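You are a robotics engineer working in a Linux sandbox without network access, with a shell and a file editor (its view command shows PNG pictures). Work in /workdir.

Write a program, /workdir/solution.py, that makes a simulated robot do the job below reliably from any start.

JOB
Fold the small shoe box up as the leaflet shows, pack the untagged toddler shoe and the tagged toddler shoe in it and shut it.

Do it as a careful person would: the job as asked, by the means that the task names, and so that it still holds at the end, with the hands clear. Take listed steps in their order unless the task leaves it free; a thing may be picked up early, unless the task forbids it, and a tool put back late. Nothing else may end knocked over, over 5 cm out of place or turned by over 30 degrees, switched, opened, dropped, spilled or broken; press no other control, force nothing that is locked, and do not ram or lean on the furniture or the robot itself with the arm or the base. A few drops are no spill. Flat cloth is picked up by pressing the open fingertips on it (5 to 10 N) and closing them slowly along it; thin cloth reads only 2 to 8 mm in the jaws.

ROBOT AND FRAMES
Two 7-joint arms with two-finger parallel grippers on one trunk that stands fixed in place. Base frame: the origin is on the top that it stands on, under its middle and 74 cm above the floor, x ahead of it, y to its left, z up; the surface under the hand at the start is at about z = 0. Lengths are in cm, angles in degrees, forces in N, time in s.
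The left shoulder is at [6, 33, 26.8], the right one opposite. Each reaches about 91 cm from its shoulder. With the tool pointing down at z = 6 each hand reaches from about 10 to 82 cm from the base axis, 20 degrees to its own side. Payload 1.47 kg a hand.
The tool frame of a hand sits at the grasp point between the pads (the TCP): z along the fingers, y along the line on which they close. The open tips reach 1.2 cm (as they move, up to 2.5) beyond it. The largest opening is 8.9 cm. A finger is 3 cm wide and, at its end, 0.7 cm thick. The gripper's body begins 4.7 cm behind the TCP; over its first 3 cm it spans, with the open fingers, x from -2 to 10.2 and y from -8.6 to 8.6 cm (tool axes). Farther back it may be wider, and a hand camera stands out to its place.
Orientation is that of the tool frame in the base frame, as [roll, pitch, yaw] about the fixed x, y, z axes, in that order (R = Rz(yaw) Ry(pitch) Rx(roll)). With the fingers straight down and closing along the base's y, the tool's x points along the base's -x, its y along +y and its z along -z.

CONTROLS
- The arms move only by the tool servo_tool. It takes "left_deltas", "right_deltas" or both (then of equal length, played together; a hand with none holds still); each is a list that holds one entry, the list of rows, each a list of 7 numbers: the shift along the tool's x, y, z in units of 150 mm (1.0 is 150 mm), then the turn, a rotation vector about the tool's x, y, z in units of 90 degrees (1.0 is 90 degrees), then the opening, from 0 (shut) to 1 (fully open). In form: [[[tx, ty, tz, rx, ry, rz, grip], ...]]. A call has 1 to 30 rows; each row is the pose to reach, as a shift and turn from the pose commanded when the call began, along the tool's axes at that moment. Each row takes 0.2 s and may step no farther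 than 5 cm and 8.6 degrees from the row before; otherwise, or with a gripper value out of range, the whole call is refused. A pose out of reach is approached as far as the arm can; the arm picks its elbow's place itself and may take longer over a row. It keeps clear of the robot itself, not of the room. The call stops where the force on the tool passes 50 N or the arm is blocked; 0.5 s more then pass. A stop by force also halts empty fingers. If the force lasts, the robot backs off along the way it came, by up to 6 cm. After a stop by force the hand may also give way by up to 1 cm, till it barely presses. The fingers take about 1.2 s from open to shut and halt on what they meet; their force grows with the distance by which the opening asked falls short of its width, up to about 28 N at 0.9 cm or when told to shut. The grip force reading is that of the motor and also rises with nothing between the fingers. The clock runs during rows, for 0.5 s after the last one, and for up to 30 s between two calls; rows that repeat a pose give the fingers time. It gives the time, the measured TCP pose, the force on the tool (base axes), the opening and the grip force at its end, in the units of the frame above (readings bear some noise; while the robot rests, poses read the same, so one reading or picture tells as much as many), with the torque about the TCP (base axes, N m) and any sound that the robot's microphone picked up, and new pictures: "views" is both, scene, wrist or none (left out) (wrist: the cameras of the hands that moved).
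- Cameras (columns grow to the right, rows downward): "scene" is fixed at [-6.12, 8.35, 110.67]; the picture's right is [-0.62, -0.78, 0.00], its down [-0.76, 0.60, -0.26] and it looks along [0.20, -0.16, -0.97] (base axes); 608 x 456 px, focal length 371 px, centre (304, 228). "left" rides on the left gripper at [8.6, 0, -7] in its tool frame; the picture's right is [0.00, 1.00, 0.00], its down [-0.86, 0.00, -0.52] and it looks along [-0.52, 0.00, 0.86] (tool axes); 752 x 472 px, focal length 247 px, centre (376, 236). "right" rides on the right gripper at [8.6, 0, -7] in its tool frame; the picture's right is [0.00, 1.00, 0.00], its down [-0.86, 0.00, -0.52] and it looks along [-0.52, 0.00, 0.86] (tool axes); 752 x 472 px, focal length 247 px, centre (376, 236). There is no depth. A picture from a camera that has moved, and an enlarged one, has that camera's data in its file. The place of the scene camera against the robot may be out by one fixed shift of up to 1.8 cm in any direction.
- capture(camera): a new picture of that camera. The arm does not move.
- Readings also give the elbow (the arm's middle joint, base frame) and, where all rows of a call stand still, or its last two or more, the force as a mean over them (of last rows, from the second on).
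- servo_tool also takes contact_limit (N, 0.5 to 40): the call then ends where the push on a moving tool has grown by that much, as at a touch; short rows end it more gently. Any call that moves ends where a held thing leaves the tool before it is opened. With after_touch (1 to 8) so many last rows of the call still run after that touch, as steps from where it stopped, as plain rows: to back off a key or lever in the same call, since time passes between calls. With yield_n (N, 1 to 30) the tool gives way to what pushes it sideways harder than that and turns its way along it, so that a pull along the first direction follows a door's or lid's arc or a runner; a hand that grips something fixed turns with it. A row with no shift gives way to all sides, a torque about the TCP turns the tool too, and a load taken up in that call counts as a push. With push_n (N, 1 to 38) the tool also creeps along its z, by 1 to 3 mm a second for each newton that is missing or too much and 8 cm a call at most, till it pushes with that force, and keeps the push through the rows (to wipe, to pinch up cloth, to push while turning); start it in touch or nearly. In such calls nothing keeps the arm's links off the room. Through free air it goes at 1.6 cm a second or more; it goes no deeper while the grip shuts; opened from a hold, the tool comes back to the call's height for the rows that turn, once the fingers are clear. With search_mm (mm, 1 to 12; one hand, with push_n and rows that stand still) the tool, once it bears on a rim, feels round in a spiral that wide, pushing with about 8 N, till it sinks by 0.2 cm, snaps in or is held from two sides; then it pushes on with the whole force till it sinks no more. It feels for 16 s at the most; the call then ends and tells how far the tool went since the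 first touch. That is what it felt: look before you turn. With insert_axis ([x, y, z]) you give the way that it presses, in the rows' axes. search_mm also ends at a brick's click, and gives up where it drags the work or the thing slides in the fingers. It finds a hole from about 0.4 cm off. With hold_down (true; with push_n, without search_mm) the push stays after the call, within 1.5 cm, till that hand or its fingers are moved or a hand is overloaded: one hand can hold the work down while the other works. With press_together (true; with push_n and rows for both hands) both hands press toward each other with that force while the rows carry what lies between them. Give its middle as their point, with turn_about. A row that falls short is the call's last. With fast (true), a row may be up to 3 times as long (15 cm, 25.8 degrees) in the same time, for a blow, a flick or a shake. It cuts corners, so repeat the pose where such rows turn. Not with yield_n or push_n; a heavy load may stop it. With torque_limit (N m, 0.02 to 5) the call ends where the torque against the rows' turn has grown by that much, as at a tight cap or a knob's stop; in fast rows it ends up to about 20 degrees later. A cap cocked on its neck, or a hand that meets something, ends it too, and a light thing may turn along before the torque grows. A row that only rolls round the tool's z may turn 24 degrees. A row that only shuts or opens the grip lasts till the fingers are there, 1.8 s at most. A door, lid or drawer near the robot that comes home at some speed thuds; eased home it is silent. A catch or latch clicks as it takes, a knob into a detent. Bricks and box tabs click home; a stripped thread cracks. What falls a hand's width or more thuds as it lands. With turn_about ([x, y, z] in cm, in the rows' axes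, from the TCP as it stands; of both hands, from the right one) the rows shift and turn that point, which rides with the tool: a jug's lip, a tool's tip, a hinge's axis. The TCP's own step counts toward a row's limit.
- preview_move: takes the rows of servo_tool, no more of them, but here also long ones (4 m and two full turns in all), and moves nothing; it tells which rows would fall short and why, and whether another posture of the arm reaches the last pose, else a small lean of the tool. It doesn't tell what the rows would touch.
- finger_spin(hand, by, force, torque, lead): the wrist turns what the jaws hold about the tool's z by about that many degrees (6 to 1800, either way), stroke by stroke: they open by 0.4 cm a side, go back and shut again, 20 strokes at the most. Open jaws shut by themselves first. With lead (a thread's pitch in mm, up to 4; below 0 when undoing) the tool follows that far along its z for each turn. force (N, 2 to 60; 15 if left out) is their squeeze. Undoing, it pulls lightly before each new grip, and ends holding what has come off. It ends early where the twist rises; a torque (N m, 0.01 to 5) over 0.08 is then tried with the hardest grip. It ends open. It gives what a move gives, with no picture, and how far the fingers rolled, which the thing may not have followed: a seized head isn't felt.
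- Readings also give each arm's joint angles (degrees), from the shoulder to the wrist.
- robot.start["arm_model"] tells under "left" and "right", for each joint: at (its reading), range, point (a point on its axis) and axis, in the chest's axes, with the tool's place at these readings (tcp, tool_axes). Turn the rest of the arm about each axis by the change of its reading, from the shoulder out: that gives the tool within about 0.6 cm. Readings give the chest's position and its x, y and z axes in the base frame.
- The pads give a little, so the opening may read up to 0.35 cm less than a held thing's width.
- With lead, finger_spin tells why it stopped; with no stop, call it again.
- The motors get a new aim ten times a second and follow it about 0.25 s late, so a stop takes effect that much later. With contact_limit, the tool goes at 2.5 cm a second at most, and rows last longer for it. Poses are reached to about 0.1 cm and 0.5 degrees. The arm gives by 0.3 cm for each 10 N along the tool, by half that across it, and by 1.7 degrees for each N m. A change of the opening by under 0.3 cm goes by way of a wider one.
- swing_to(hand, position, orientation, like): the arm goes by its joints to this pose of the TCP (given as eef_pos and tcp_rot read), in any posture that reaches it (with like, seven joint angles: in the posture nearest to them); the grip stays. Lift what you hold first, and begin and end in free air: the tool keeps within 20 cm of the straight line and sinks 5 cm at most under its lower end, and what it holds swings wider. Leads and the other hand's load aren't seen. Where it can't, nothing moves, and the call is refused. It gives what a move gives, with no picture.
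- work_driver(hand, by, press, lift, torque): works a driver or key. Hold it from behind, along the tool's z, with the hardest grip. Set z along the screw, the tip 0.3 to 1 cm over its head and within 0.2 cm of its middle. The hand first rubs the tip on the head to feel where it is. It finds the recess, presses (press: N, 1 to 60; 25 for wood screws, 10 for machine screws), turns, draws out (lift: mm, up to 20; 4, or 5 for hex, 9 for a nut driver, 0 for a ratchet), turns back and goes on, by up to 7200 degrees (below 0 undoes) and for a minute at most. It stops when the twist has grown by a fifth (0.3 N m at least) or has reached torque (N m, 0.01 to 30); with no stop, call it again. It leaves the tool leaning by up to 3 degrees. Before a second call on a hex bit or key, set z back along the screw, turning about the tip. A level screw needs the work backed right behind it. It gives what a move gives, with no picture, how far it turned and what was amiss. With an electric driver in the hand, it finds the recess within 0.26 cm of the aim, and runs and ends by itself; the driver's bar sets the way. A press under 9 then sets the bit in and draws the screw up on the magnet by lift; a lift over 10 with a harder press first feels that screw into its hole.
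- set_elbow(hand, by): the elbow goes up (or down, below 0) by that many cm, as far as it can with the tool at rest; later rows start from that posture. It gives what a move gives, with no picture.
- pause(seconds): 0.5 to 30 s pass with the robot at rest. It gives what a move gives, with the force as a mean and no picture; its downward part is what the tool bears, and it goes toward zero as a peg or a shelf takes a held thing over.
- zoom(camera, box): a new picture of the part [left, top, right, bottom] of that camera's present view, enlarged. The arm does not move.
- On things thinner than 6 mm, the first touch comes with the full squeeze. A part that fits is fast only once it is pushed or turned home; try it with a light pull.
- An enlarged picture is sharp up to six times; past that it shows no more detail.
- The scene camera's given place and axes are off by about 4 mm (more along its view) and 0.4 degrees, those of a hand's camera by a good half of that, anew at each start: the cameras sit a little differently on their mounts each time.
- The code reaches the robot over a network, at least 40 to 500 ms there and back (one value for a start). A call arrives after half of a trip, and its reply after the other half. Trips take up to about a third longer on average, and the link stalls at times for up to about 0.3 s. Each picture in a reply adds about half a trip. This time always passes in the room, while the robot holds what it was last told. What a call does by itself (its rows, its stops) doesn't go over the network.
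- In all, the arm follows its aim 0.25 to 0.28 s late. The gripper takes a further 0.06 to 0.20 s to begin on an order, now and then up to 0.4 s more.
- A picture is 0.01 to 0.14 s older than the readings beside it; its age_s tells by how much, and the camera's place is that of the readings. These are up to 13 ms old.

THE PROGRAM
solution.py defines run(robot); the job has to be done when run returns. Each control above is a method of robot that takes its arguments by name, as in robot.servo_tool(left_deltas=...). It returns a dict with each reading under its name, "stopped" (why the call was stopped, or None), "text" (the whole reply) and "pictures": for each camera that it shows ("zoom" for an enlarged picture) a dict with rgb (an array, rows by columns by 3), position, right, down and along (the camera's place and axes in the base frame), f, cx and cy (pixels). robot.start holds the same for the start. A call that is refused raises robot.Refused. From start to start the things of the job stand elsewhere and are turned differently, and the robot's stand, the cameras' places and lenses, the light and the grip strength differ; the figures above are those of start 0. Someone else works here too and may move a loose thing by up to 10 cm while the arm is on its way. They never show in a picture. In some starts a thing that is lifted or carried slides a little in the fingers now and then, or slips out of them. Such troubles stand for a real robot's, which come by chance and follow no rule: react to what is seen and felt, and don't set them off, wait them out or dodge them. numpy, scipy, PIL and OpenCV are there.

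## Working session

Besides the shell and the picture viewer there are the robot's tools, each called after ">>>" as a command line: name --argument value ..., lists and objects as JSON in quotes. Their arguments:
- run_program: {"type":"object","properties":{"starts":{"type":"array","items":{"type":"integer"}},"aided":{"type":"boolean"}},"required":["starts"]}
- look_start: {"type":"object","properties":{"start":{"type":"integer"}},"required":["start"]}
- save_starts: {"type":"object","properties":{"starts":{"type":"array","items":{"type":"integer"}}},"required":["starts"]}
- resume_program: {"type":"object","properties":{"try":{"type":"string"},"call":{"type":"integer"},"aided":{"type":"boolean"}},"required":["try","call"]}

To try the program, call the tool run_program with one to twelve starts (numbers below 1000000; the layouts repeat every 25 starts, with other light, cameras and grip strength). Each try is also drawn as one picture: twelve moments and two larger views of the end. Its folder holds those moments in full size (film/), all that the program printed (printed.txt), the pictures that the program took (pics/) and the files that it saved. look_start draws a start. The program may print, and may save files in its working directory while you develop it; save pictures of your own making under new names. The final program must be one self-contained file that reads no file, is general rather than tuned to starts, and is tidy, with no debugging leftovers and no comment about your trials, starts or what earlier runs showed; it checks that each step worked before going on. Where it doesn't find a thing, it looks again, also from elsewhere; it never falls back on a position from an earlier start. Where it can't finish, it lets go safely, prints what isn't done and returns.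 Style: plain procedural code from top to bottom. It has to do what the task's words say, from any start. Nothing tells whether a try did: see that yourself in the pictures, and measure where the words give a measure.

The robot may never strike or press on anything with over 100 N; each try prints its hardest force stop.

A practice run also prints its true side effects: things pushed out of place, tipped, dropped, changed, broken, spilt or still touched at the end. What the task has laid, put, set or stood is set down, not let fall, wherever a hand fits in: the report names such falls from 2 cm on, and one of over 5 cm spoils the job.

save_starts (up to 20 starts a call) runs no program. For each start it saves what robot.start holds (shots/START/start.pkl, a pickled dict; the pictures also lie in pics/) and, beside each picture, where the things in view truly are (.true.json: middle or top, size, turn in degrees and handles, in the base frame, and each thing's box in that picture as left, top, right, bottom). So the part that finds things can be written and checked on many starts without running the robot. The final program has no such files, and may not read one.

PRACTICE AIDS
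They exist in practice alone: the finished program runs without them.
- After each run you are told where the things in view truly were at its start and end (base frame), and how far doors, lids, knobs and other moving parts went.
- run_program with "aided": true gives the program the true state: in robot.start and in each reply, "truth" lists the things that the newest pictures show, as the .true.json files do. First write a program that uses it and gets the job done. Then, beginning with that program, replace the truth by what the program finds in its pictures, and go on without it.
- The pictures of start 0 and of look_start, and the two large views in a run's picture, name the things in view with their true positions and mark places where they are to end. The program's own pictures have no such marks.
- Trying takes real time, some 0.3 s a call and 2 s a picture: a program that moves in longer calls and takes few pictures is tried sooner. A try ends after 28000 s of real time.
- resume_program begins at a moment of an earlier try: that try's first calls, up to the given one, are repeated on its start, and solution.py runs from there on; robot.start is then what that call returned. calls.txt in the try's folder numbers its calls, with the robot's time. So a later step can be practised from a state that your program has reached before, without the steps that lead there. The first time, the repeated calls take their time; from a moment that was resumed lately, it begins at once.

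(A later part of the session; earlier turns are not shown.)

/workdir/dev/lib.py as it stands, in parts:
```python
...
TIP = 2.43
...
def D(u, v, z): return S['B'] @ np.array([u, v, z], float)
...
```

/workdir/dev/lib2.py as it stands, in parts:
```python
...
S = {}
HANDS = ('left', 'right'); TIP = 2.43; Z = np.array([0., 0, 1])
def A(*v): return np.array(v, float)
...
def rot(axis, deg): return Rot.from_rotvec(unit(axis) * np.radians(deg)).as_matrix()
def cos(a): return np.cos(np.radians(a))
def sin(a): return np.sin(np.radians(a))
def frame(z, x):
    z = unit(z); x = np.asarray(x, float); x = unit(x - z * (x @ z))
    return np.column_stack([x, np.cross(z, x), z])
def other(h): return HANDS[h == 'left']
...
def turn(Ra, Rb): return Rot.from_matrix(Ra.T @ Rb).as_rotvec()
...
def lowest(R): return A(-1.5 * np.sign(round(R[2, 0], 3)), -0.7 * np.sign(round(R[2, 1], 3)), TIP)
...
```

```bash
cd /workdir/dev
cat > plan.py <<'E'

SHOULDER = {'left': A(6, 33, 26.8), 'right': A(6, -33, 26.8)}
BALLS = A((0, 0, .5, 1.8), (0, 3.2, -3.6, 2), (0, -3.2, -3.6, 2), (.4, 2.3, -7.5, 3.3), (.4, -2.3, -7.5, 3.3), (0, 1.3, -12.5, 4), (0, -1.3, -12.5, 4),
          (-4.3, 0, -10.2, 2.3), (9.2, 0, -8.3, 2.4), (5.8, 0, -11, 1.3), (0, 0, -18.5, 4.2), (0, 0, -24.7, 4.8))
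RADII = np.r_[BALLS[:, 3], 5, 5, 5, 5.5, 8, 6.5]
CORNER = A(-40, -90)
GRID = np.stack(np.meshgrid(np.arange(130), np.arange(190), indexing='ij'), -1) + CORNER
def norm(v): return np.linalg.norm(v, axis=-1, keepdims=True)
def dot(a, b): return (a * b).sum(-1, keepdims=True)
def square(v, z):
    v = v - dot(v, z) * z
    return v / (norm(v) + 1e-9)
def tip(g): return -3.2 + np.sqrt(5.7 ** 2 - (g * 4.44 - .85) ** 2)
def distances(mask):
    return cv2.distanceTransform((~mask).astype(np.uint8), cv2.DIST_L2, 5) - cv2.distanceTransform(mask.astype(np.uint8), cv2.DIST_L2, 5) - .5 + mask
def disc(x, y, r): return norm(GRID - (x, y))[..., 0] - r
OWN = [(disc(0, 0, 5.5), 200), (disc(5, 0, 5.5), 10), (np.minimum(disc(6, 33, 6.8), disc(6, -33, 6.8)), 32)]
def gap(P, fields):
    """distance from the points P to the nearest of the obstacles, each a distance map with a height"""
    i = np.clip(P[..., 0] - CORNER[0] + .5, 0, 129).astype(int); j = np.clip(P[..., 1] - CORNER[1] + .5, 0, 189).astype(int)
    out = np.full(P.shape[:-1], 99.)
    for d, top in fields:
        d = d[i, j]; up = P[..., 2] - top
        out = np.minimum(out, np.where(up > 0, np.hypot(np.maximum(d, 0), up), d))
    return out
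def arm_balls(h, P, R, g, elbow, wrist):
    b = BALLS[:, :3] + np.outer([0, 1, -1] + [0] * 9, (0, 3.6 * g, 0)) + np.outer([0, 1, 1] + [0] * 9, (0, 0, -2.2 * g))
    links = [wrist + (elbow - wrist) * t for t in (0, .25, .5, .75, 1)] + [(elbow + SHOULDER[h]) / 2]
    return np.concatenate([P[..., None, :] + b @ np.swapaxes(R, -1, -2), np.stack(links, -2)], -2)
def free_room(balls):
    room = gap(balls, S['things'] + OWN[:2]) - RADII
    room[..., :14] = np.minimum(room[..., :14], gap(balls[..., :14, :], OWN[2:]) - RADII[:14])
    return np.minimum(room.min(-1), S['wall'] - 12 - balls[..., 16, 1])
def reach(h, P, R, g, swivel):
    """margin (cm) and body spheres of the arm at tool poses, with the elbow swung out by swivel"""
    z = R[..., 2]; flange = P - 24.68 * z; m = square((flange - SHOULDER[h]) * (1, 1, 0), z)
    for _ in range(4):
        d = flange - 7.6 * m - SHOULDER[h]; D = norm(d); a = d / D; n = square(Z, a)
        n = n * cos(swivel) + np.cross(a, n) * sin(swivel)
        al = np.arccos(np.clip((D * D - 346.5) / (59.54 * D), -1, 1)); be = np.arccos(np.clip((D * D + 346.5) / (70.22 * D), -1, 1)) + .2225
        f = a * np.cos(be) - n * np.sin(be); f = f - dot(f, z) * z
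        m = square(f * np.sign(dot(f, m)) + .15 * m, z)
    balls = arm_balls(h, P, R, g, SHOULDER[h] + 29.77 * (a * np.cos(al) + n * np.sin(al)), SHOULDER[h] + d)
    roll = np.degrees(np.arctan2(dot(m, R[..., 1]), dot(m, R[..., 0])))[..., 0]
    return np.minimum(np.minimum(D[..., 0] - 14.5, 63.5 - D[..., 0]), free_room(balls)), roll, balls
def place(C, p, R):
    """box-frame poses p, R (k of them) at the box places C (n rows x, y, yaw)"""
    B = Rot.from_euler('z', C[:, 2:], degrees=True).as_matrix()
    return C[:, None] * (1, 1, 0) + p @ np.swapaxes(B, 1, 2), None if R is None else B[:, None] @ R
def rate(h, C, options):
    best = np.full(len(C), -99.); pick = np.zeros((len(C), 2), int); body = np.zeros((len(C), len(options[0][1]), len(RADII), 3))
    for k, (_, keys) in enumerate(options):
        P, R = place(C, A(*[q[0] for q in keys]), A(*[q[1] for q in keys]))
        for swivel in (0, -30, 30):
            m, roll, balls = reach(h, P, R, max(q[2] for q in keys), swivel)
            roll = np.abs(np.degrees(np.unwrap(np.radians(roll), axis=1))).max(1)
            m = np.minimum(np.minimum(m.min(1), (170 - roll) / 5), 4) - abs(swivel) / 40
            up = m > best; best[up] = m[up]; pick[up] = k, swivel; body[up] = balls[up]
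    return best, pick, body
def apart(a, b, skip=10):
    d = norm(a[..., :, None, :] - b[..., None, :, :])[..., 0] - RADII[:, None] - RADII
    d[..., :skip, :skip] = 99
    return d.min((-1, -2))
def card_room(C, outline):
    P = place(C, outline, None)[0]
    return np.minimum(gap(P, S['things']), np.where(outline[:, 2] > .5, gap(P, OWN), 99)).min(1)
def judge(step, C):
    """best margin of a step at each box place, and how: (worker, its option, swivel, helper's option, swivel)"""
    outline, work, aid = step
    card = card_room(C, outline); out = np.full(len(C), -99.); how = np.zeros((len(C), 5), int); ok = np.flatnonzero(card > -1)
    for i, h in enumerate(HANDS):
        m, pick, body = rate(h, C[ok], work); k = np.flatnonzero(m > -3)
        m2, pick2, body2 = rate(other(h), C[ok[k]], aid)
        m = np.min([m[k], m2, apart(body[k], body2[:, -1:]).min(1), card[ok[k]] + 1], 0); up = m > out[ok[k]]
        out[ok[k[up]]] = m[up]; how[ok[k[up]]] = np.c_[np.full(len(k), i), pick[k], pick2][up]
    return out, how
PLACES = np.stack(np.meshgrid(np.arange(12, 47, 2.), np.arange(-20, 45, 2.), np.arange(-180, 180, 10.), indexing='ij'), -1).reshape(-1, 3)

def pose(pt, R, g=0, off=None): return A(*pt) - R @ (A(0, 0, tip(g)) if off is None else off), R, g
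def raised(q, dz=9): return q[0] + dz * Z, q[1], q[2]
def world(q): return S['c'] + S['B'] @ q[0], S['B'] @ q[1], q[2]
def press_options(u, v, away, lean=15):
    d = A(*away, 0); z = -Z * cos(lean) - d * sin(lean); out = []
    for x in (d, np.cross(Z, d), -np.cross(Z, d)):
        R = frame(z, x); q = pose((u, v, 0), R, 0, lowest(R)); out.append((q, [raised(q), q]))
    return out
def edge_options(H, d, L):
    out = []
    for roll in (1, -1):
        def P(r, z, R=frame(-Z, roll * A(*d, 0)), off=A(-1.5 * roll, 0, TIP)): return pose(A(*H, z) + A(*d, 0) * r, R, 0, off)
        out.append((P, [P(L + .8, 10), P(L + .8, 0), P(-4.3, .8), P(0, 10)]))
    return out
def ear_pose(s, a, R, z=1.6, r=4.0):
    n = A(s * sin(a), -cos(a), 0)
    return pose(A(7.8 * s, -5.65, z) + r * A(s * cos(a), sin(a), 0) + n * (.1 + 1.0 * abs(n[0]) + 1.5 * abs(n[1])), R)
def ear_options(s):
    return [(R, [raised(ear_pose(s, -20, R)), ear_pose(s, -20, R), ear_pose(s, 90, R), ear_pose(s, 180, R)]) for R in (frame(-Z, (0, 1, 0)), frame(-Z, (0, -1, 0)))]
def handle_pose(s, a, g=0, back=0, lean=45, lag=25):
    R = frame((0, -sin(lean), -cos(lean)), (0, -1, 0)); Q = rot((1, 0, 0), a)
    mid = A(7.72 * s, 5.7, .09) + Q @ A(0, 3.9, 3.0)
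    R = rot((1, 0, 0), a - lag * np.clip((a - 55) / 35, 0, 1)) @ R
    return pose(mid + R[:, 2] * (1.5 - back), R, g)
def jaws(s, u, z, lean, w):
    R = frame((-s * sin(lean), 0, -cos(lean)), (0, -1, 0))
    return pose(A(s * u, -.6, z) + w / 2 * A(-s * cos(lean), 0, sin(lean)), R, w / 8.88)
def outline(front=0, ears=(), sides=(), lid=0):
    pts = []
    def edge(*c):
        for a, b in zip(c, c[1:]): pts.extend(np.linspace(a, b, int(np.linalg.norm(A(*a) - b) / 3) + 2))
    for s in (1, -1):
        m = lambda *c: edge(*[(s * u, v, z) for u, v, z in c])
        m((0, -12, 0), (12, -12, 0), (13.2, -10, 0), (13.2, -6, 0)) if front == 0 else None
        if front: m((0, -5.7, 6), (13.2 if front == 1 else 8, -5.7, 6), (8, 0, 6))
        if s in sides: m((8, -5.8, 2), (15.3, -5.8, 3), (15.3, 5.8, 3), (8, 5.8, 2))
        elif 2 * s in sides: m((8.2, -5.8, 6), (8.2, 5.8, 6))
        else: m((8, -5.8, 0), (21.5, -5.4, 0), (21.5, 5.4, 0), (13, 5.8, 0))
        m((8, 6, 5), (8, 12, 5)) if s in ears else m((13.2, 6, 0), (13.2, 11, 0))
        if lid < 2: m((7.3, 12.5, 0), (11, 14.5, lid), (13, 17, lid), (13, 21, lid), (7.3, 23, lid), (7, 28, lid), (5, 29.4, lid), (0, 29.4, lid))
        if lid: m((0, 5.7, 7), (7.3, 5.7, 7), (13, 5.7, 11))
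    return A(*pts)
def steps(s):
    T = {}
    T['front'] = (outline(), edge_options((3, -5.7), (0, -1), 6.3), press_options(3, 10.5, (0, 1)))
    for k in (1, -1):
        T['ear', k] = (outline(1), ear_options(k), press_options(0, 10.5, (0, 1)))
        T['back ear', k] = (outline(2, (-k,))if k == s else outline(2), edge_options((7.8 * k, 8.3), (k, 0), 5.4), press_options(-4.2 * k, 8.3, (-k, 0)))
    T['side'] = (outline(2, (1, -1)), edge_options((14.75 * s, 0), (s, 0), 6.6), press_options(0, 0, (-s, 0)))
    roll = [(s, [raised(jaws(s, 16.5, 1, 35, 8.8)), jaws(s, 16.5, 1, 35, 8.8), jaws(s, 8.2, 5, 35, 8.8), jaws(s, 8.2, 2.5, 0, 1)])]
    T['lock'] = (outline(2, (1, -1), (s,), 1), roll, [(s, [raised(handle_pose(-s, 0, .3, 4), 5), handle_pose(-s, 0), handle_pose(-s, 50), handle_pose(-s, 90)])])
    return T
def true_things(T, shoes=False):
    def rect(o, grow=0):
        d = (GRID - o['centre'][:2]) @ rot(Z, o['yaw'])[:2, :2]
        return (np.abs(d) <= A(*o['size'][:2]) / 2 + grow).all(-1)
    S['things'] = [(distances(rect(o)), o['centre'][2] + o['size'][2] / 2) for o in T if o['name'] in ('box leaflet', 'packed blue carton') or (shoes and 'toddler' in o['name'] and 'goal' not in o['name'])]
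    S['things'].append((60.5 - GRID[..., 0], 200))
E
cat > t1.py <<'E'
import json,glob,time,sys
def truth(k):
    T={}
    for f in glob.glob(f'/workdir/shots/{k}/pics/*.true.json'):
        j=json.load(open(f))
        for o in (j if isinstance(j,list) else j.get('things',j.get('truth',[]))): T[o['name'],tuple(o.get('centre',()))]=o
    return list(T.values())
for k in (5,6,10,0):
    T=truth(k)
    if k==0: T.append(dict(name='box leaflet',centre=[49.1,-41.5,13.3],yaw=-98,size=[42,19.3,26.5]))
    if k in(5,6): T.append(dict(name='packed blue carton',centre=[52,57,11],yaw=-92,size=[19,23,7.3]))
    print(k,[(o['name'],o['size']) for o in T if o['name'] in('box leaflet','packed blue carton')])
    true_things(T); S['wall']={0:49,10:59}.get(k,69)
    for s in (1,-1):
        M={}
        for n,st in steps(s).items():
            t=time.time(); m,how=judge(st,PLACES); M[n]=m; i=m.argmax()
            print('  ',s,n,(m>0).sum(),(m>1.5).sum(),PLACES[i],'%.1f'%m[i],how[i],'%.1fs'%(time.time()-t))
        a=np.min(list(M.values()),0); i=a.argmax(); print(' all',(a>0).sum(),PLACES[i],a[i])
E
cat lib2.py plan.py t1.py > /tmp/t.py; time python3 /tmp/t.py
```

```text
5 [('box leaflet', [42.0, 19.3, 26.5]), ('packed blue carton', [19, 23, 7.3])]
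   1 front 313 50 [ 22.  28. -20.] 3.4 [1 1 0 1 0] 5.4s
   1 ('ear', 1) 412 60 [ 24.  24. -80.] 3.1 [1 0 0 0 0] 3.4s
   1 ('back ear', 1) 425 65 [30. 18. 20.] 3.2 [  0   0 -30   0  30] 3.6s
   1 ('ear', -1) 501 120 [ 30.  30. 150.] 4.0 [0 0 0 2 0] 4.5s
   1 ('back ear', -1) 313 34 [ 24.  28. -80.] 3.0 [  0   0 -30   1   0] 3.9s
   1 side 997 436 [20. 10. 40.] 4.0 [0 0 0 2 0] 2.9s
   1 lock 0 0 [18. -6. 80.] -0.7 [0 0 0 0 0] 1.4s
 all 0 [  28.   26. -100.] -4.05
   -1 front 313 50 [ 22.  28. -20.] 3.4 [1 1 0 1 0] 4.5s
   -1 ('ear', 1) 412 60 [ 24.  24. -80.] 3.1 [1 0 0 0 0] 4.1s
   -1 ('back ear', 1) 425 65 [30. 18. 20.] 3.2 [  0   0 -30   0  30] 3.5s
   -1 ('ear', -1) 501 120 [ 30.  30. 150.] 4.0 [0 0 0 2 0] 3.4s
   -1 ('back ear', -1) 313 34 [ 24.  28. -80.] 3.0 [  0   0 -30   1   0] 2.9s
   -1 side 849 269 [26. 10. 90.] 4.0 [1 0 0 0 0] 3.0s
   -1 lock 2 0 [36. 28. 50.] 0.2 [1 0 0 0 0] 1.0s
 all 0 [36. 24. 40.] -4.243838352348476
6 [('box leaflet', [42.0, 19.3, 26.5]), ('packed blue carton', [19, 23, 7.3])]
   1 front 601 113 [ 26.  24. -10.] 3.5 [1 1 0 1 0] 5.7s
   1 ('ear', 1) 729 129 [ 24.  22. -80.] 3.4 [1 0 0 0 0] 4.1s
   1 ('back ear', 1) 717 150 [26. 12. 10.] 3.2 [  0   0 -30   0  30] 3.1s
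   1 ('ear', -1) 880 265 [ 28.  24. 150.] 4.0 [0 0 0 2 0] 4.0s
   1 ('back ear', -1) 608 93 [ 26.  28. -80.] 3.7 [0 0 0 0 0] 3.7s
   1 side 1240 547 [20.  8. 40.] 4.0 [0 0 0 2 0] 3.0s
   1 lock 4 0 [ 38.  26. 120.] 0.6 [ 0  0  0  0 30] 1.3s
 all 0 [ 38.  26. 100.] -0.8999999999999999
   -1 front 601 113 [ 26.  24. -10.] 3.5 [1 1 0 1 0] 3.9s
   -1 ('ear', 1) 729 129 [ 24.  22. -80.] 3.4 [1 0 0 0 0] 4.8s
   -1 ('back ear', 1) 717 150 [26. 12. 10.] 3.2 [  0   0 -30   0  30] 3.6s
   -1 ('ear', -1) 880 265 [ 28.  24. 150.] 4.0 [0 0 0 2 0] 5.0s
   -1 ('back ear', -1) 608 93 [ 26.  28. -80.] 3.7 [0 0 0 0 0] 3.4s
   -1 side 923 283 [28. 14. 70.] 4.0 [1 1 0 0 0] 3.1s
   -1 lock 4 0 [36. 26. 50.] 0.5 [1 0 0 0 0] 1.3s
 all 0 [38. 24. 50.] -1.6920231974305837
10 [('box leaflet', [42.0, 19.3, 26.5]), ('packed blue carton', [17.8, 13.4, 7.3]), ('packed blue carton', [17.8, 13.4, 7.3])]
   1 front 2326 969 [ 22.   6. -20.] 4.0 [1 1 0 0 0] 8.5s
   1 ('ear', 1) 2621 1073 [ 20.   6. -50.] 4.0 [1 0 0 0 0] 7.9s
   1 ('back ear', 1) 2565 1071 [ 20.   2. -80.] 4.0 [1 0 0 0 0] 8.2s
   1 ('ear', -1) 2632 1145 [  20.    6. -180.] 4.0 [0 0 0 0 0] 8.1s
   1 ('back ear', -1) 2508 1035 [  18.   12. -130.] 4.0 [0 0 0 1 0] 7.7s
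   1 side 2733 1488 [20.  8. 20.] 4.0 [0 0 0 2 0] 6.8s
   1 lock 102 11 [ 42.  14. 120.] 2.9 [0 0 0 0 0] 2.6s
 all 10 [ 40.  12. 110.] 0.4546999107196257
   -1 front 2326 969 [ 22.   6. -20.] 4.0 [1 1 0 0 0] 10.6s
   -1 ('ear', 1) 2621 1073 [ 20.   6. -50.] 4.0 [1 0 0 0 0] 8.5s
   -1 ('back ear', 1) 2565 1071 [ 20.   2. -80.] 4.0 [1 0 0 0 0] 9.1s
   -1 ('ear', -1) 2632 1145 [  20.    6. -180.] 4.0 [0 0 0 0 0] 9.9s
   -1 ('back ear', -1) 2508 1035 [  18.   12. -130.] 4.0 [0 0 0 1 0] 9.9s
   -1 side 2525 1205 [  20.    8. -160.] 4.0 [0 0 0 2 0] 8.1s
   -1 lock 131 10 [  30.   22. -120.] 2.2 [0 0 0 0 0] 2.8s
 all 5 [40.  8. 40.] 0.79689998626709
0 [('packed blue carton', [17.8, 13.4, 7.3]), ('box leaflet', [42, 19.3, 26.5])]
   1 front 2290 997 [ 26.  20. -20.] 4.0 [1 1 0 1 0] 11.7s
   1 ('ear', 1) 2689 1216 [ 24.   6. -80.] 4.0 [1 0 0 0 0] 9.8s
   1 ('back ear', 1) 2621 1176 [ 22.  -4. -80.] 4.0 [1 0 0 0 0] 8.6s
   1 ('ear', -1) 2630 1120 [  26.    2. -180.] 4.0 [0 0 0 0 0] 10.1s
   1 ('back ear', -1) 2596 1168 [  22.    6. -150.] 4.0 [0 0 0 0 0] 11.4s
   1 side 2580 1376 [22. -8.  0.] 4.0 [0 1 0 2 0] 7.6s
   1 lock 90 7 [ 42.   4. 120.] 2.2 [ 0  0 30  0 30] 3.0s
 all 5 [ 40.   2. 110.] 1.35
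   -1 front 2290 997 [ 26.  20. -20.] 4.0 [1 1 0 1 0] 11.9s
   -1 ('ear', 1) 2689 1216 [ 24.   6. -80.] 4.0 [1 0 0 0 0] 11.7s
   -1 ('back ear', 1) 2621 1176 [ 22.  -4. -80.] 4.0 [1 0 0 0 0] 10.0s
   -1 ('ear', -1) 2630 1120 [  26.    2. -180.] 4.0 [0 0 0 0 0] 10.0s
   -1 ('back ear', -1) 2596 1168 [  22.    6. -150.] 4.0 [0 0 0 0 0] 9.0s
   -1 side 2712 1373 [  22.   -8. -180.] 4.0 [0 1 0 2 0] 7.8s
   -1 lock 171 27 [  26.   14. -110.] 2.5 [ 0  0 30  0  0] 2.3s
 all 8 [40.  0. 40.] 1.2000000000000002
real	5m32.639s
user	4m36.931s
sys	0m52.663s
```

```bash
cd /workdir; ls; ls dev; cat dev/lib2.py
```

```text
__pycache__
dev
last.sh
lg.py
m.png
ortho0.png
pics
runs
sh.sh
shots
solution.py
start0
e1.py
e10.py
e11.py
e12.py
e13.py
e14.py
e2.py
e3.py
e4.py
e5.py
e6.py
e7.py
e8.py
e9.py
lib.py
lib2.py
mk.sh
plan.py
t1.py
import numpy as np, cv2, json, pickle
from scipy.spatial.transform import Rotation as Rot
np.set_printoptions(precision=2, suppress=True, linewidth=200)
S = {}
HANDS = ('left', 'right'); TIP = 2.43; Z = np.array([0., 0, 1])
def A(*v): return np.array(v, float)
def unit(v):
    v = np.asarray(v, float); return v / np.linalg.norm(v)
def rot(axis, deg): return Rot.from_rotvec(unit(axis) * np.radians(deg)).as_matrix()
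def cos(a): return np.cos(np.radians(a))
def sin(a): return np.sin(np.radians(a))
def frame(z, x):
    z = unit(z); x = np.asarray(x, float); x = unit(x - z * (x @ z))
    return np.column_stack([x, np.cross(z, x), z])
def other(h): return HANDS[h == 'left']
def meas(h):
    r = S['r']
    return np.array(r[h + '_eef_pos'], float), Rot.from_euler('xyz', r[h + '_tcp_rot'], degrees=True).as_matrix()
def force(h): return np.array(S['r'].get(h + '_mean force', S['r'][h + '_wrist_force']), float)
def init(robot):
    S['robot'] = robot; S['r'] = robot.start; S['truth'] = {}; S['n'] = 0
    for h in HANDS:
        S[h] = meas(h); S[h + 'g'] = min(1.0, robot.start[h + '_width'] / 8.88) * (robot.start[h + '_width'] > .3)
    note(robot.start); S['model'] = robot.start.get('arm_model') or MODEL
def note(r):
    for o in r.get('truth', []) or []:
        S['truth'][o['name'].replace('small shoe box ', '')] = o
def call(name, **kw):
    r = getattr(S['robot'], name)(**kw); S['n'] += 1
    if 'left_eef_pos' in r: S['r'] = r
    note(r)
    with open('log.jsonl', 'a') as f: f.write(json.dumps({'n': S['n'], 'name': name, 'kw': kw, 'r': {k: v for k, v in r.items() if k not in ('pictures',)}}, default=lambda o: np.asarray(o).tolist()) + '\n')
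    return r
def turn(Ra, Rb): return Rot.from_matrix(Ra.T @ Rb).as_rotvec()
def move(v=4.0, w=8.0, views='none', hold=0, sync=False, **kw):
    paths = {h: kw.pop(h) for h in HANDS if h in kw}
    cur = {h: (*S[h], S[h + 'g']) for h in paths}; seq = {h: [] for h in paths}
    for i in range(max(map(len, paths.values()))):
        nxt = {h: [c if q is None else q for c, q in zip(cur[h], tuple(p[min(i, len(p) - 1)]) + (None, None))] for h, p in paths.items()}
        n = max(1, int(np.ceil(max(max(np.linalg.norm(nxt[h][0] - cur[h][0]) / v, np.degrees(np.linalg.norm(turn(cur[h][1], nxt[h][1]))) / w) for h in paths))))
        for h in paths:
            a, b = cur[h], nxt[h]; d = turn(a[1], b[1])
            seq[h] += [(a[0] + (b[0] - a[0]) * k / n, a[1] @ Rot.from_rotvec(d * k / n).as_matrix(), a[2] + (b[2] - a[2]) * k / n) for k in range(1, n + 1)]
        cur = nxt
    for h in paths: seq[h] += [seq[h][-1]] * hold
    N = len(seq[h])
    for i in range(0, N, 30):
        rows = {h + '_deltas': [[[*map(float, S[h][1].T @ (p - S[h][0]) / 15), *map(float, turn(S[h][1], R) / (np.pi / 2)), float(np.clip(g, 0, 1))] for p, R, g in seq[h][i:i + 30]]] for h in paths}
        r = call('servo_tool', views=views if i + 30 >= N else 'none', **rows, **kw)
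        bad = False
        for h in paths:
            p, R, g = seq[h][min(i + 29, N - 1)]; S[h] = (p, R); S[h + 'g'] = g
            m = meas(h); e = np.linalg.norm(m[0] - p); a = np.degrees(np.linalg.norm(turn(m[1], R)))
            off = bool(r['stopped']) or e > 1.0 or a > 4
            if off or 'push_n' in kw or (sync and i + 30 >= N): S[h] = m
            if (off or 'out of reach' in r['text']) and not ('contact_limit' in kw and 'changed by' in (r['stopped'] or '')):
                print('  !', S['n'], h, (r['stopped'] or '')[:90], 'err %.2f %.1f' % (e, a), m[0], force(h), ' '.join(l[-110:] for l in r['text'].split('\n') if 'out of reach' in l))
            bad = bad or off
        if bad: break
    return r
def go(h, *path, **kw): return move(**{h: list(path)}, **kw)
def campose(pos, target, up):
    al = unit(np.asarray(target, float) - pos); dn = -np.asarray(up, float); dn = unit(dn - al * (dn @ al)); rt = np.cross(dn, al)
    C = np.column_stack([[0, 1, 0], [-0.856, 0, -0.517], [-0.517, 0, 0.856]])
    R = Rot.from_matrix(np.column_stack([rt, dn, al]) @ C.T).as_matrix()
    return np.asarray(pos, float) - R @ [8.5, 0, -7], R
def fk(h, q):
    m = S['model'][h]; R = np.eye(3); t = np.array([0, 0, 26.8]); pts = []; axs = []
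    A = np.array(m['axis']); Qs = Rot.from_rotvec(A * np.radians(np.array(q) - m['at'])[:, None]).as_matrix()
    for a, p, Q in zip(A, np.array(m['point']), Qs):
        pts.append(R @ p + t); axs.append(R @ a); t = t + R @ (p - Q @ p); R = R @ Q
    return R @ m['tcp'] + t, R @ np.array(m['tool_axes']).T, np.array(pts), np.array(axs)
def ik(h, p, R, q0, free=range(7), n=25):
    q = np.array(q0, float); lo, hi = np.array(S['model'][h]['range']).T; free = list(free)
    for it in range(n):
        P, Q, pts, axs = fk(h, q)
        e = np.r_[(p - P) / 30, Rot.from_matrix(R @ Q.T).as_rotvec()]
        if np.linalg.norm(e) < 1e-3: break
        J = np.vstack([np.cross(axs, P - pts).T / 30, axs.T])[:, free]
        d = J.T @ np.linalg.solve(J @ J.T + 1e-4 * np.eye(6), e)
        q[free] += np.degrees(d) * min(1, 0.4 / (np.abs(d).max() + 1e-9)); q = np.clip(q, lo + 2, hi - 2)
    return q, np.linalg.norm(e)
def postures(h, p, R):
    s = 1 if h == 'left' else -1; wr = p - R[:, 2] * 15
    az = -s * np.degrees(np.arctan2(wr[1] - 33 * s, wr[0] - 6)); out = []
    for j7 in (-110, 110):
        q, e = ik(h, p, R, [az, 0, 0, 120, 0, 60, j7], (0, 1, 3, 4, 5, 6), 40)
        if e > 1e-2: continue
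        for sg in (1, -1):
            r = q.copy()
            for j3 in range(0, 91, 10):
                r[2] = sg * j3; r, e = ik(h, p, R, r, (0, 1, 3, 4, 5, 6))
                if e < 1e-2: out.append(r.copy())
    return out
def swing(h, p, R, ymax=31):
    p = np.asarray(p, float)
    cost = lambda q: abs(q[2]) + 0.3 * abs(q[4]) + (50 * max(0, fk(h, q)[2][3, 1] - ymax) if h == 'left' else 0) + 2 * max(0, abs(q[6]) - 150)
    q = min(postures(h, p, R), key=cost)
    r = call('swing_to', hand=h, position=list(map(float, p)), orientation=list(map(float, Rot.from_matrix(R).as_euler('xyz', degrees=True))), like=list(map(float, q)))
    S[h] = meas(h)
    if r['stopped'] or np.abs(q - r[h + '_joint angles']).max() > 25: print('swing', h, r['stopped'], q, r[h + '_joint angles'])
    return r
MODEL = {'left': {'at': [29.89, 9.88, 11.12, 99.28, -2.01, 71.02, -138.5], 'range': [[-175.0, 175.0], [-116.0, 118.0], [-175.0, 175.0], [-3.0, 181.0], [-175.0, 175.0], [-95.0, 178.0], [-175.0, 175.0]], 'point': [[6.0, 33.0, 0.0], [6.0, 33.0, 0.0], [10.36, 30.49, 28.87], [14.26, 27.09, 27.98], [40.58, 4.16, 24.17], [40.58, 4.16, 24.17], [46.27, -0.88, 14.47]], 'axis': [[0.0, 0.0, -1.0], [0.4983, 0.867, 0.0], [-0.1488, 0.0855, -0.9852], [0.6537, 0.756, -0.0331], [-0.7082, 0.6266, 0.3252], [0.6627, 0.7489, 0.0], [0.0, 0.0, 1.0]], 'slides': [False, False, False, False, False, False, False], 'tcp': [46.27, -0.88, -0.51], 'tool_axes': [[-1.0, 0.0, 0.0], [0.0, 1.0, 0.0], [0.0, 0.0, -1.0]]}, 'right': {'at': [-87.65, -14.83, -1.04, 124.34, -0.28, 70.49, 91.44], 'range': [[-175.0, 175.0], [-116.0, 118.0], [-175.0, 175.0], [-3.0, 181.0], [-175.0, 175.0], [-95.0, 178.0], [-175.0, 175.0]], 'point': [[6.0, -33.0, 0.0], [6.0, -33.0, 0.0], [5.69, -25.51, 28.33], [5.81, -30.58, 29.67], [6.64, -65.44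, 25.54], [6.64, -65.44, 25.54], [6.83, -73.04, 15.84]], 'axis': [[0.0, 0.0, 1.0], [0.9992, 0.041, 0.0], [-0.0105, 0.2557, 0.9667], [0.9997, 0.0234, 0.0046], [0.0237, -0.9423, -0.334], [0.9997, 0.0251, 0.0], [0.0, 0.0, -1.0]], 'slides': [False, False, False, False, False, False, False], 'tcp': [6.83, -73.04, 0.86], 'tool_axes': [[-1.0, -0.0001, 0.0], [-0.0001, 1.0, 0.0], [0.0, 0.0, -1.0]]}}
def truebox(cam):
    S['truth'] = {}
    for c in cam.split(): call('capture', camera=c)
    T = S['truth']; c = np.array(T['small shoe box']['centre'], float); num = 0
    for k, q in (('tuck flap', 23.27j), ('lid', 12.17j), ('back wall', 5.7j), ('front wall', -5.7j), ('left outer wall', -8.05), ('right outer wall', 8.05), ('left wall top', -14.45), ('right wall top', 14.45)):
        if k in T and abs(T[k]['pivot'][2]) < .25: d = T[k]['pivot'] - c; num += complex(d[0], d[1]) * np.conj(q)
    setbox(c, np.degrees(np.angle(num)) if num else T['small shoe box']['yaw'])
def setbox(c, yaw): S['c'], S['yaw'], S['B'] = A(c[0], c[1], 0), yaw, rot(Z, yaw)
def at(pt, R, g=0, off=(0, 0, TIP)):
    return S['c'] + S['B'] @ (np.asarray(pt, float) - R @ np.asarray(off, float)), S['B'] @ R, g
def here(h, off=(0, 0, TIP)):
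    p, R = meas(h); return S['B'].T @ (p + R @ np.asarray(off, float) - S['c'])
def short(k): return ''.join(w[0] for w in k.split()) if k != 'lid' else 'lid'
def rep(tag, h=None, look=None, off=(0, 0, TIP)):
    s = '%3d %s' % (S['n'], tag)
    if h: s += ' p%s F%s w%.2f' % (here(h, off).round(2), (S['B'].T @ force(h)).round(1), S['r'][h + '_width'])
    if look:
        S['truth'] = {}
        for c in look.split(): call('capture', camera=c)
        b = S['truth'].get('small shoe box', {})
        s += ' box%s %s t%s ' % (b.get('centre'), b.get('yaw'), b.get('tilt')) + ' '.join('%s=%.0f' % (short(k), o['now']) for k, o in sorted(S['truth'].items()) if abs(o.get('now', 0)) > 0.9)
    print(s.replace('  ', ' '))
def travel(h, p, R, g=None, z=16, back=0):
    """up, across by the joints, down"""
    if S[h][0][2] < z - 1: go(h, (A(*S[h][0][:2], z),))
    if g is not None and abs(g - S[h + 'g']) > .01: go(h, (None, None, g))
    q = p - back * R[:, 2]
    swing(h, A(*q[:2], max(z, q[2])), R)
    return go(h, (q, R), (p, R), hold=1, sync=True)
def lowest(R): return A(-1.5 * np.sign(round(R[2, 0], 3)), -0.7 * np.sign(round(R[2, 1], 3)), TIP)
def touch(h, d, limit, v=.12):
    r = go(h, (S[h][0] + d,), v=v, contact_limit=limit)
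    return bool(r['stopped'])
def hold(h, u, v, R, n=16, z=16):
    travel(h, *at((u, v, .8), R, 0, lowest(R)), z=z)
    go(h, at((u, v, 0), R, 0, lowest(R)), v=.25, hold=2)
    for k in range(3):
        miss = n - force(h)[2]
        if miss > 2: go(h, (S[h][0] - miss / 28 * Z,), v=.25, hold=2)
def lift(h, dz=4): go(h, (S[h][0] + dz * Z,), hold=1, sync=True)
def catch(h, P, d, L):
    """P(r, z): pose with the finger's face r from the crease; returns the radius that presses on the edge"""
    travel(h, *P(L + .8, .6))
    go(h, P(L + .6, .2), v=.2, hold=1, sync=True); z0 = 0.0
    r = L - .5
    for k in range(4):
        go(h, P(r + .9, z0 - .02), P(r + .5, z0 - .06), P(r, z0 - .06), P(r, z0 + .45), v=.15, hold=3)
        f = force(h) @ (S['B'] @ d); print('   catch r=%.2f z0=%.2f f=%.1f' % (r, z0, f), force(other(h)))
        if f > 2.5: return r + (f - 5.5) / 15, z0
        go(h, P(r + .9, z0 + .4), P(r + .6, z0), v=.4); r -= .35
def fold(h, H, d, L, roll=1, top=168, r=4.3):
    d = A(*d, 0); H = A(*H, 0); R = frame(-Z, roll * d); off = A(-1.5 * roll, 0, TIP)
    P = lambda r, z: at(H + d * r + Z * z, R, 0, off)
    L1, z0 = catch(h, P, d, L)
    Q = lambda r, a: P(r * cos(a), z0 + r * sin(a))
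    go(h, *[Q(L1 + a / 250, a) for a in range(10, 41, 5)], v=.25, hold=2); rep('  40', h, off=off)
    go(h, Q(L1 - .3, 45), *[Q(r, a) for a in np.linspace(50, top, 12)], v=.8, hold=1); rep('  top', h, off=off)
    go(h, Q(r, 140), Q(r + .3, 110), Q(r + 1.5, 70), P(2, 9), v=1.5, hold=1, sync=True)
```

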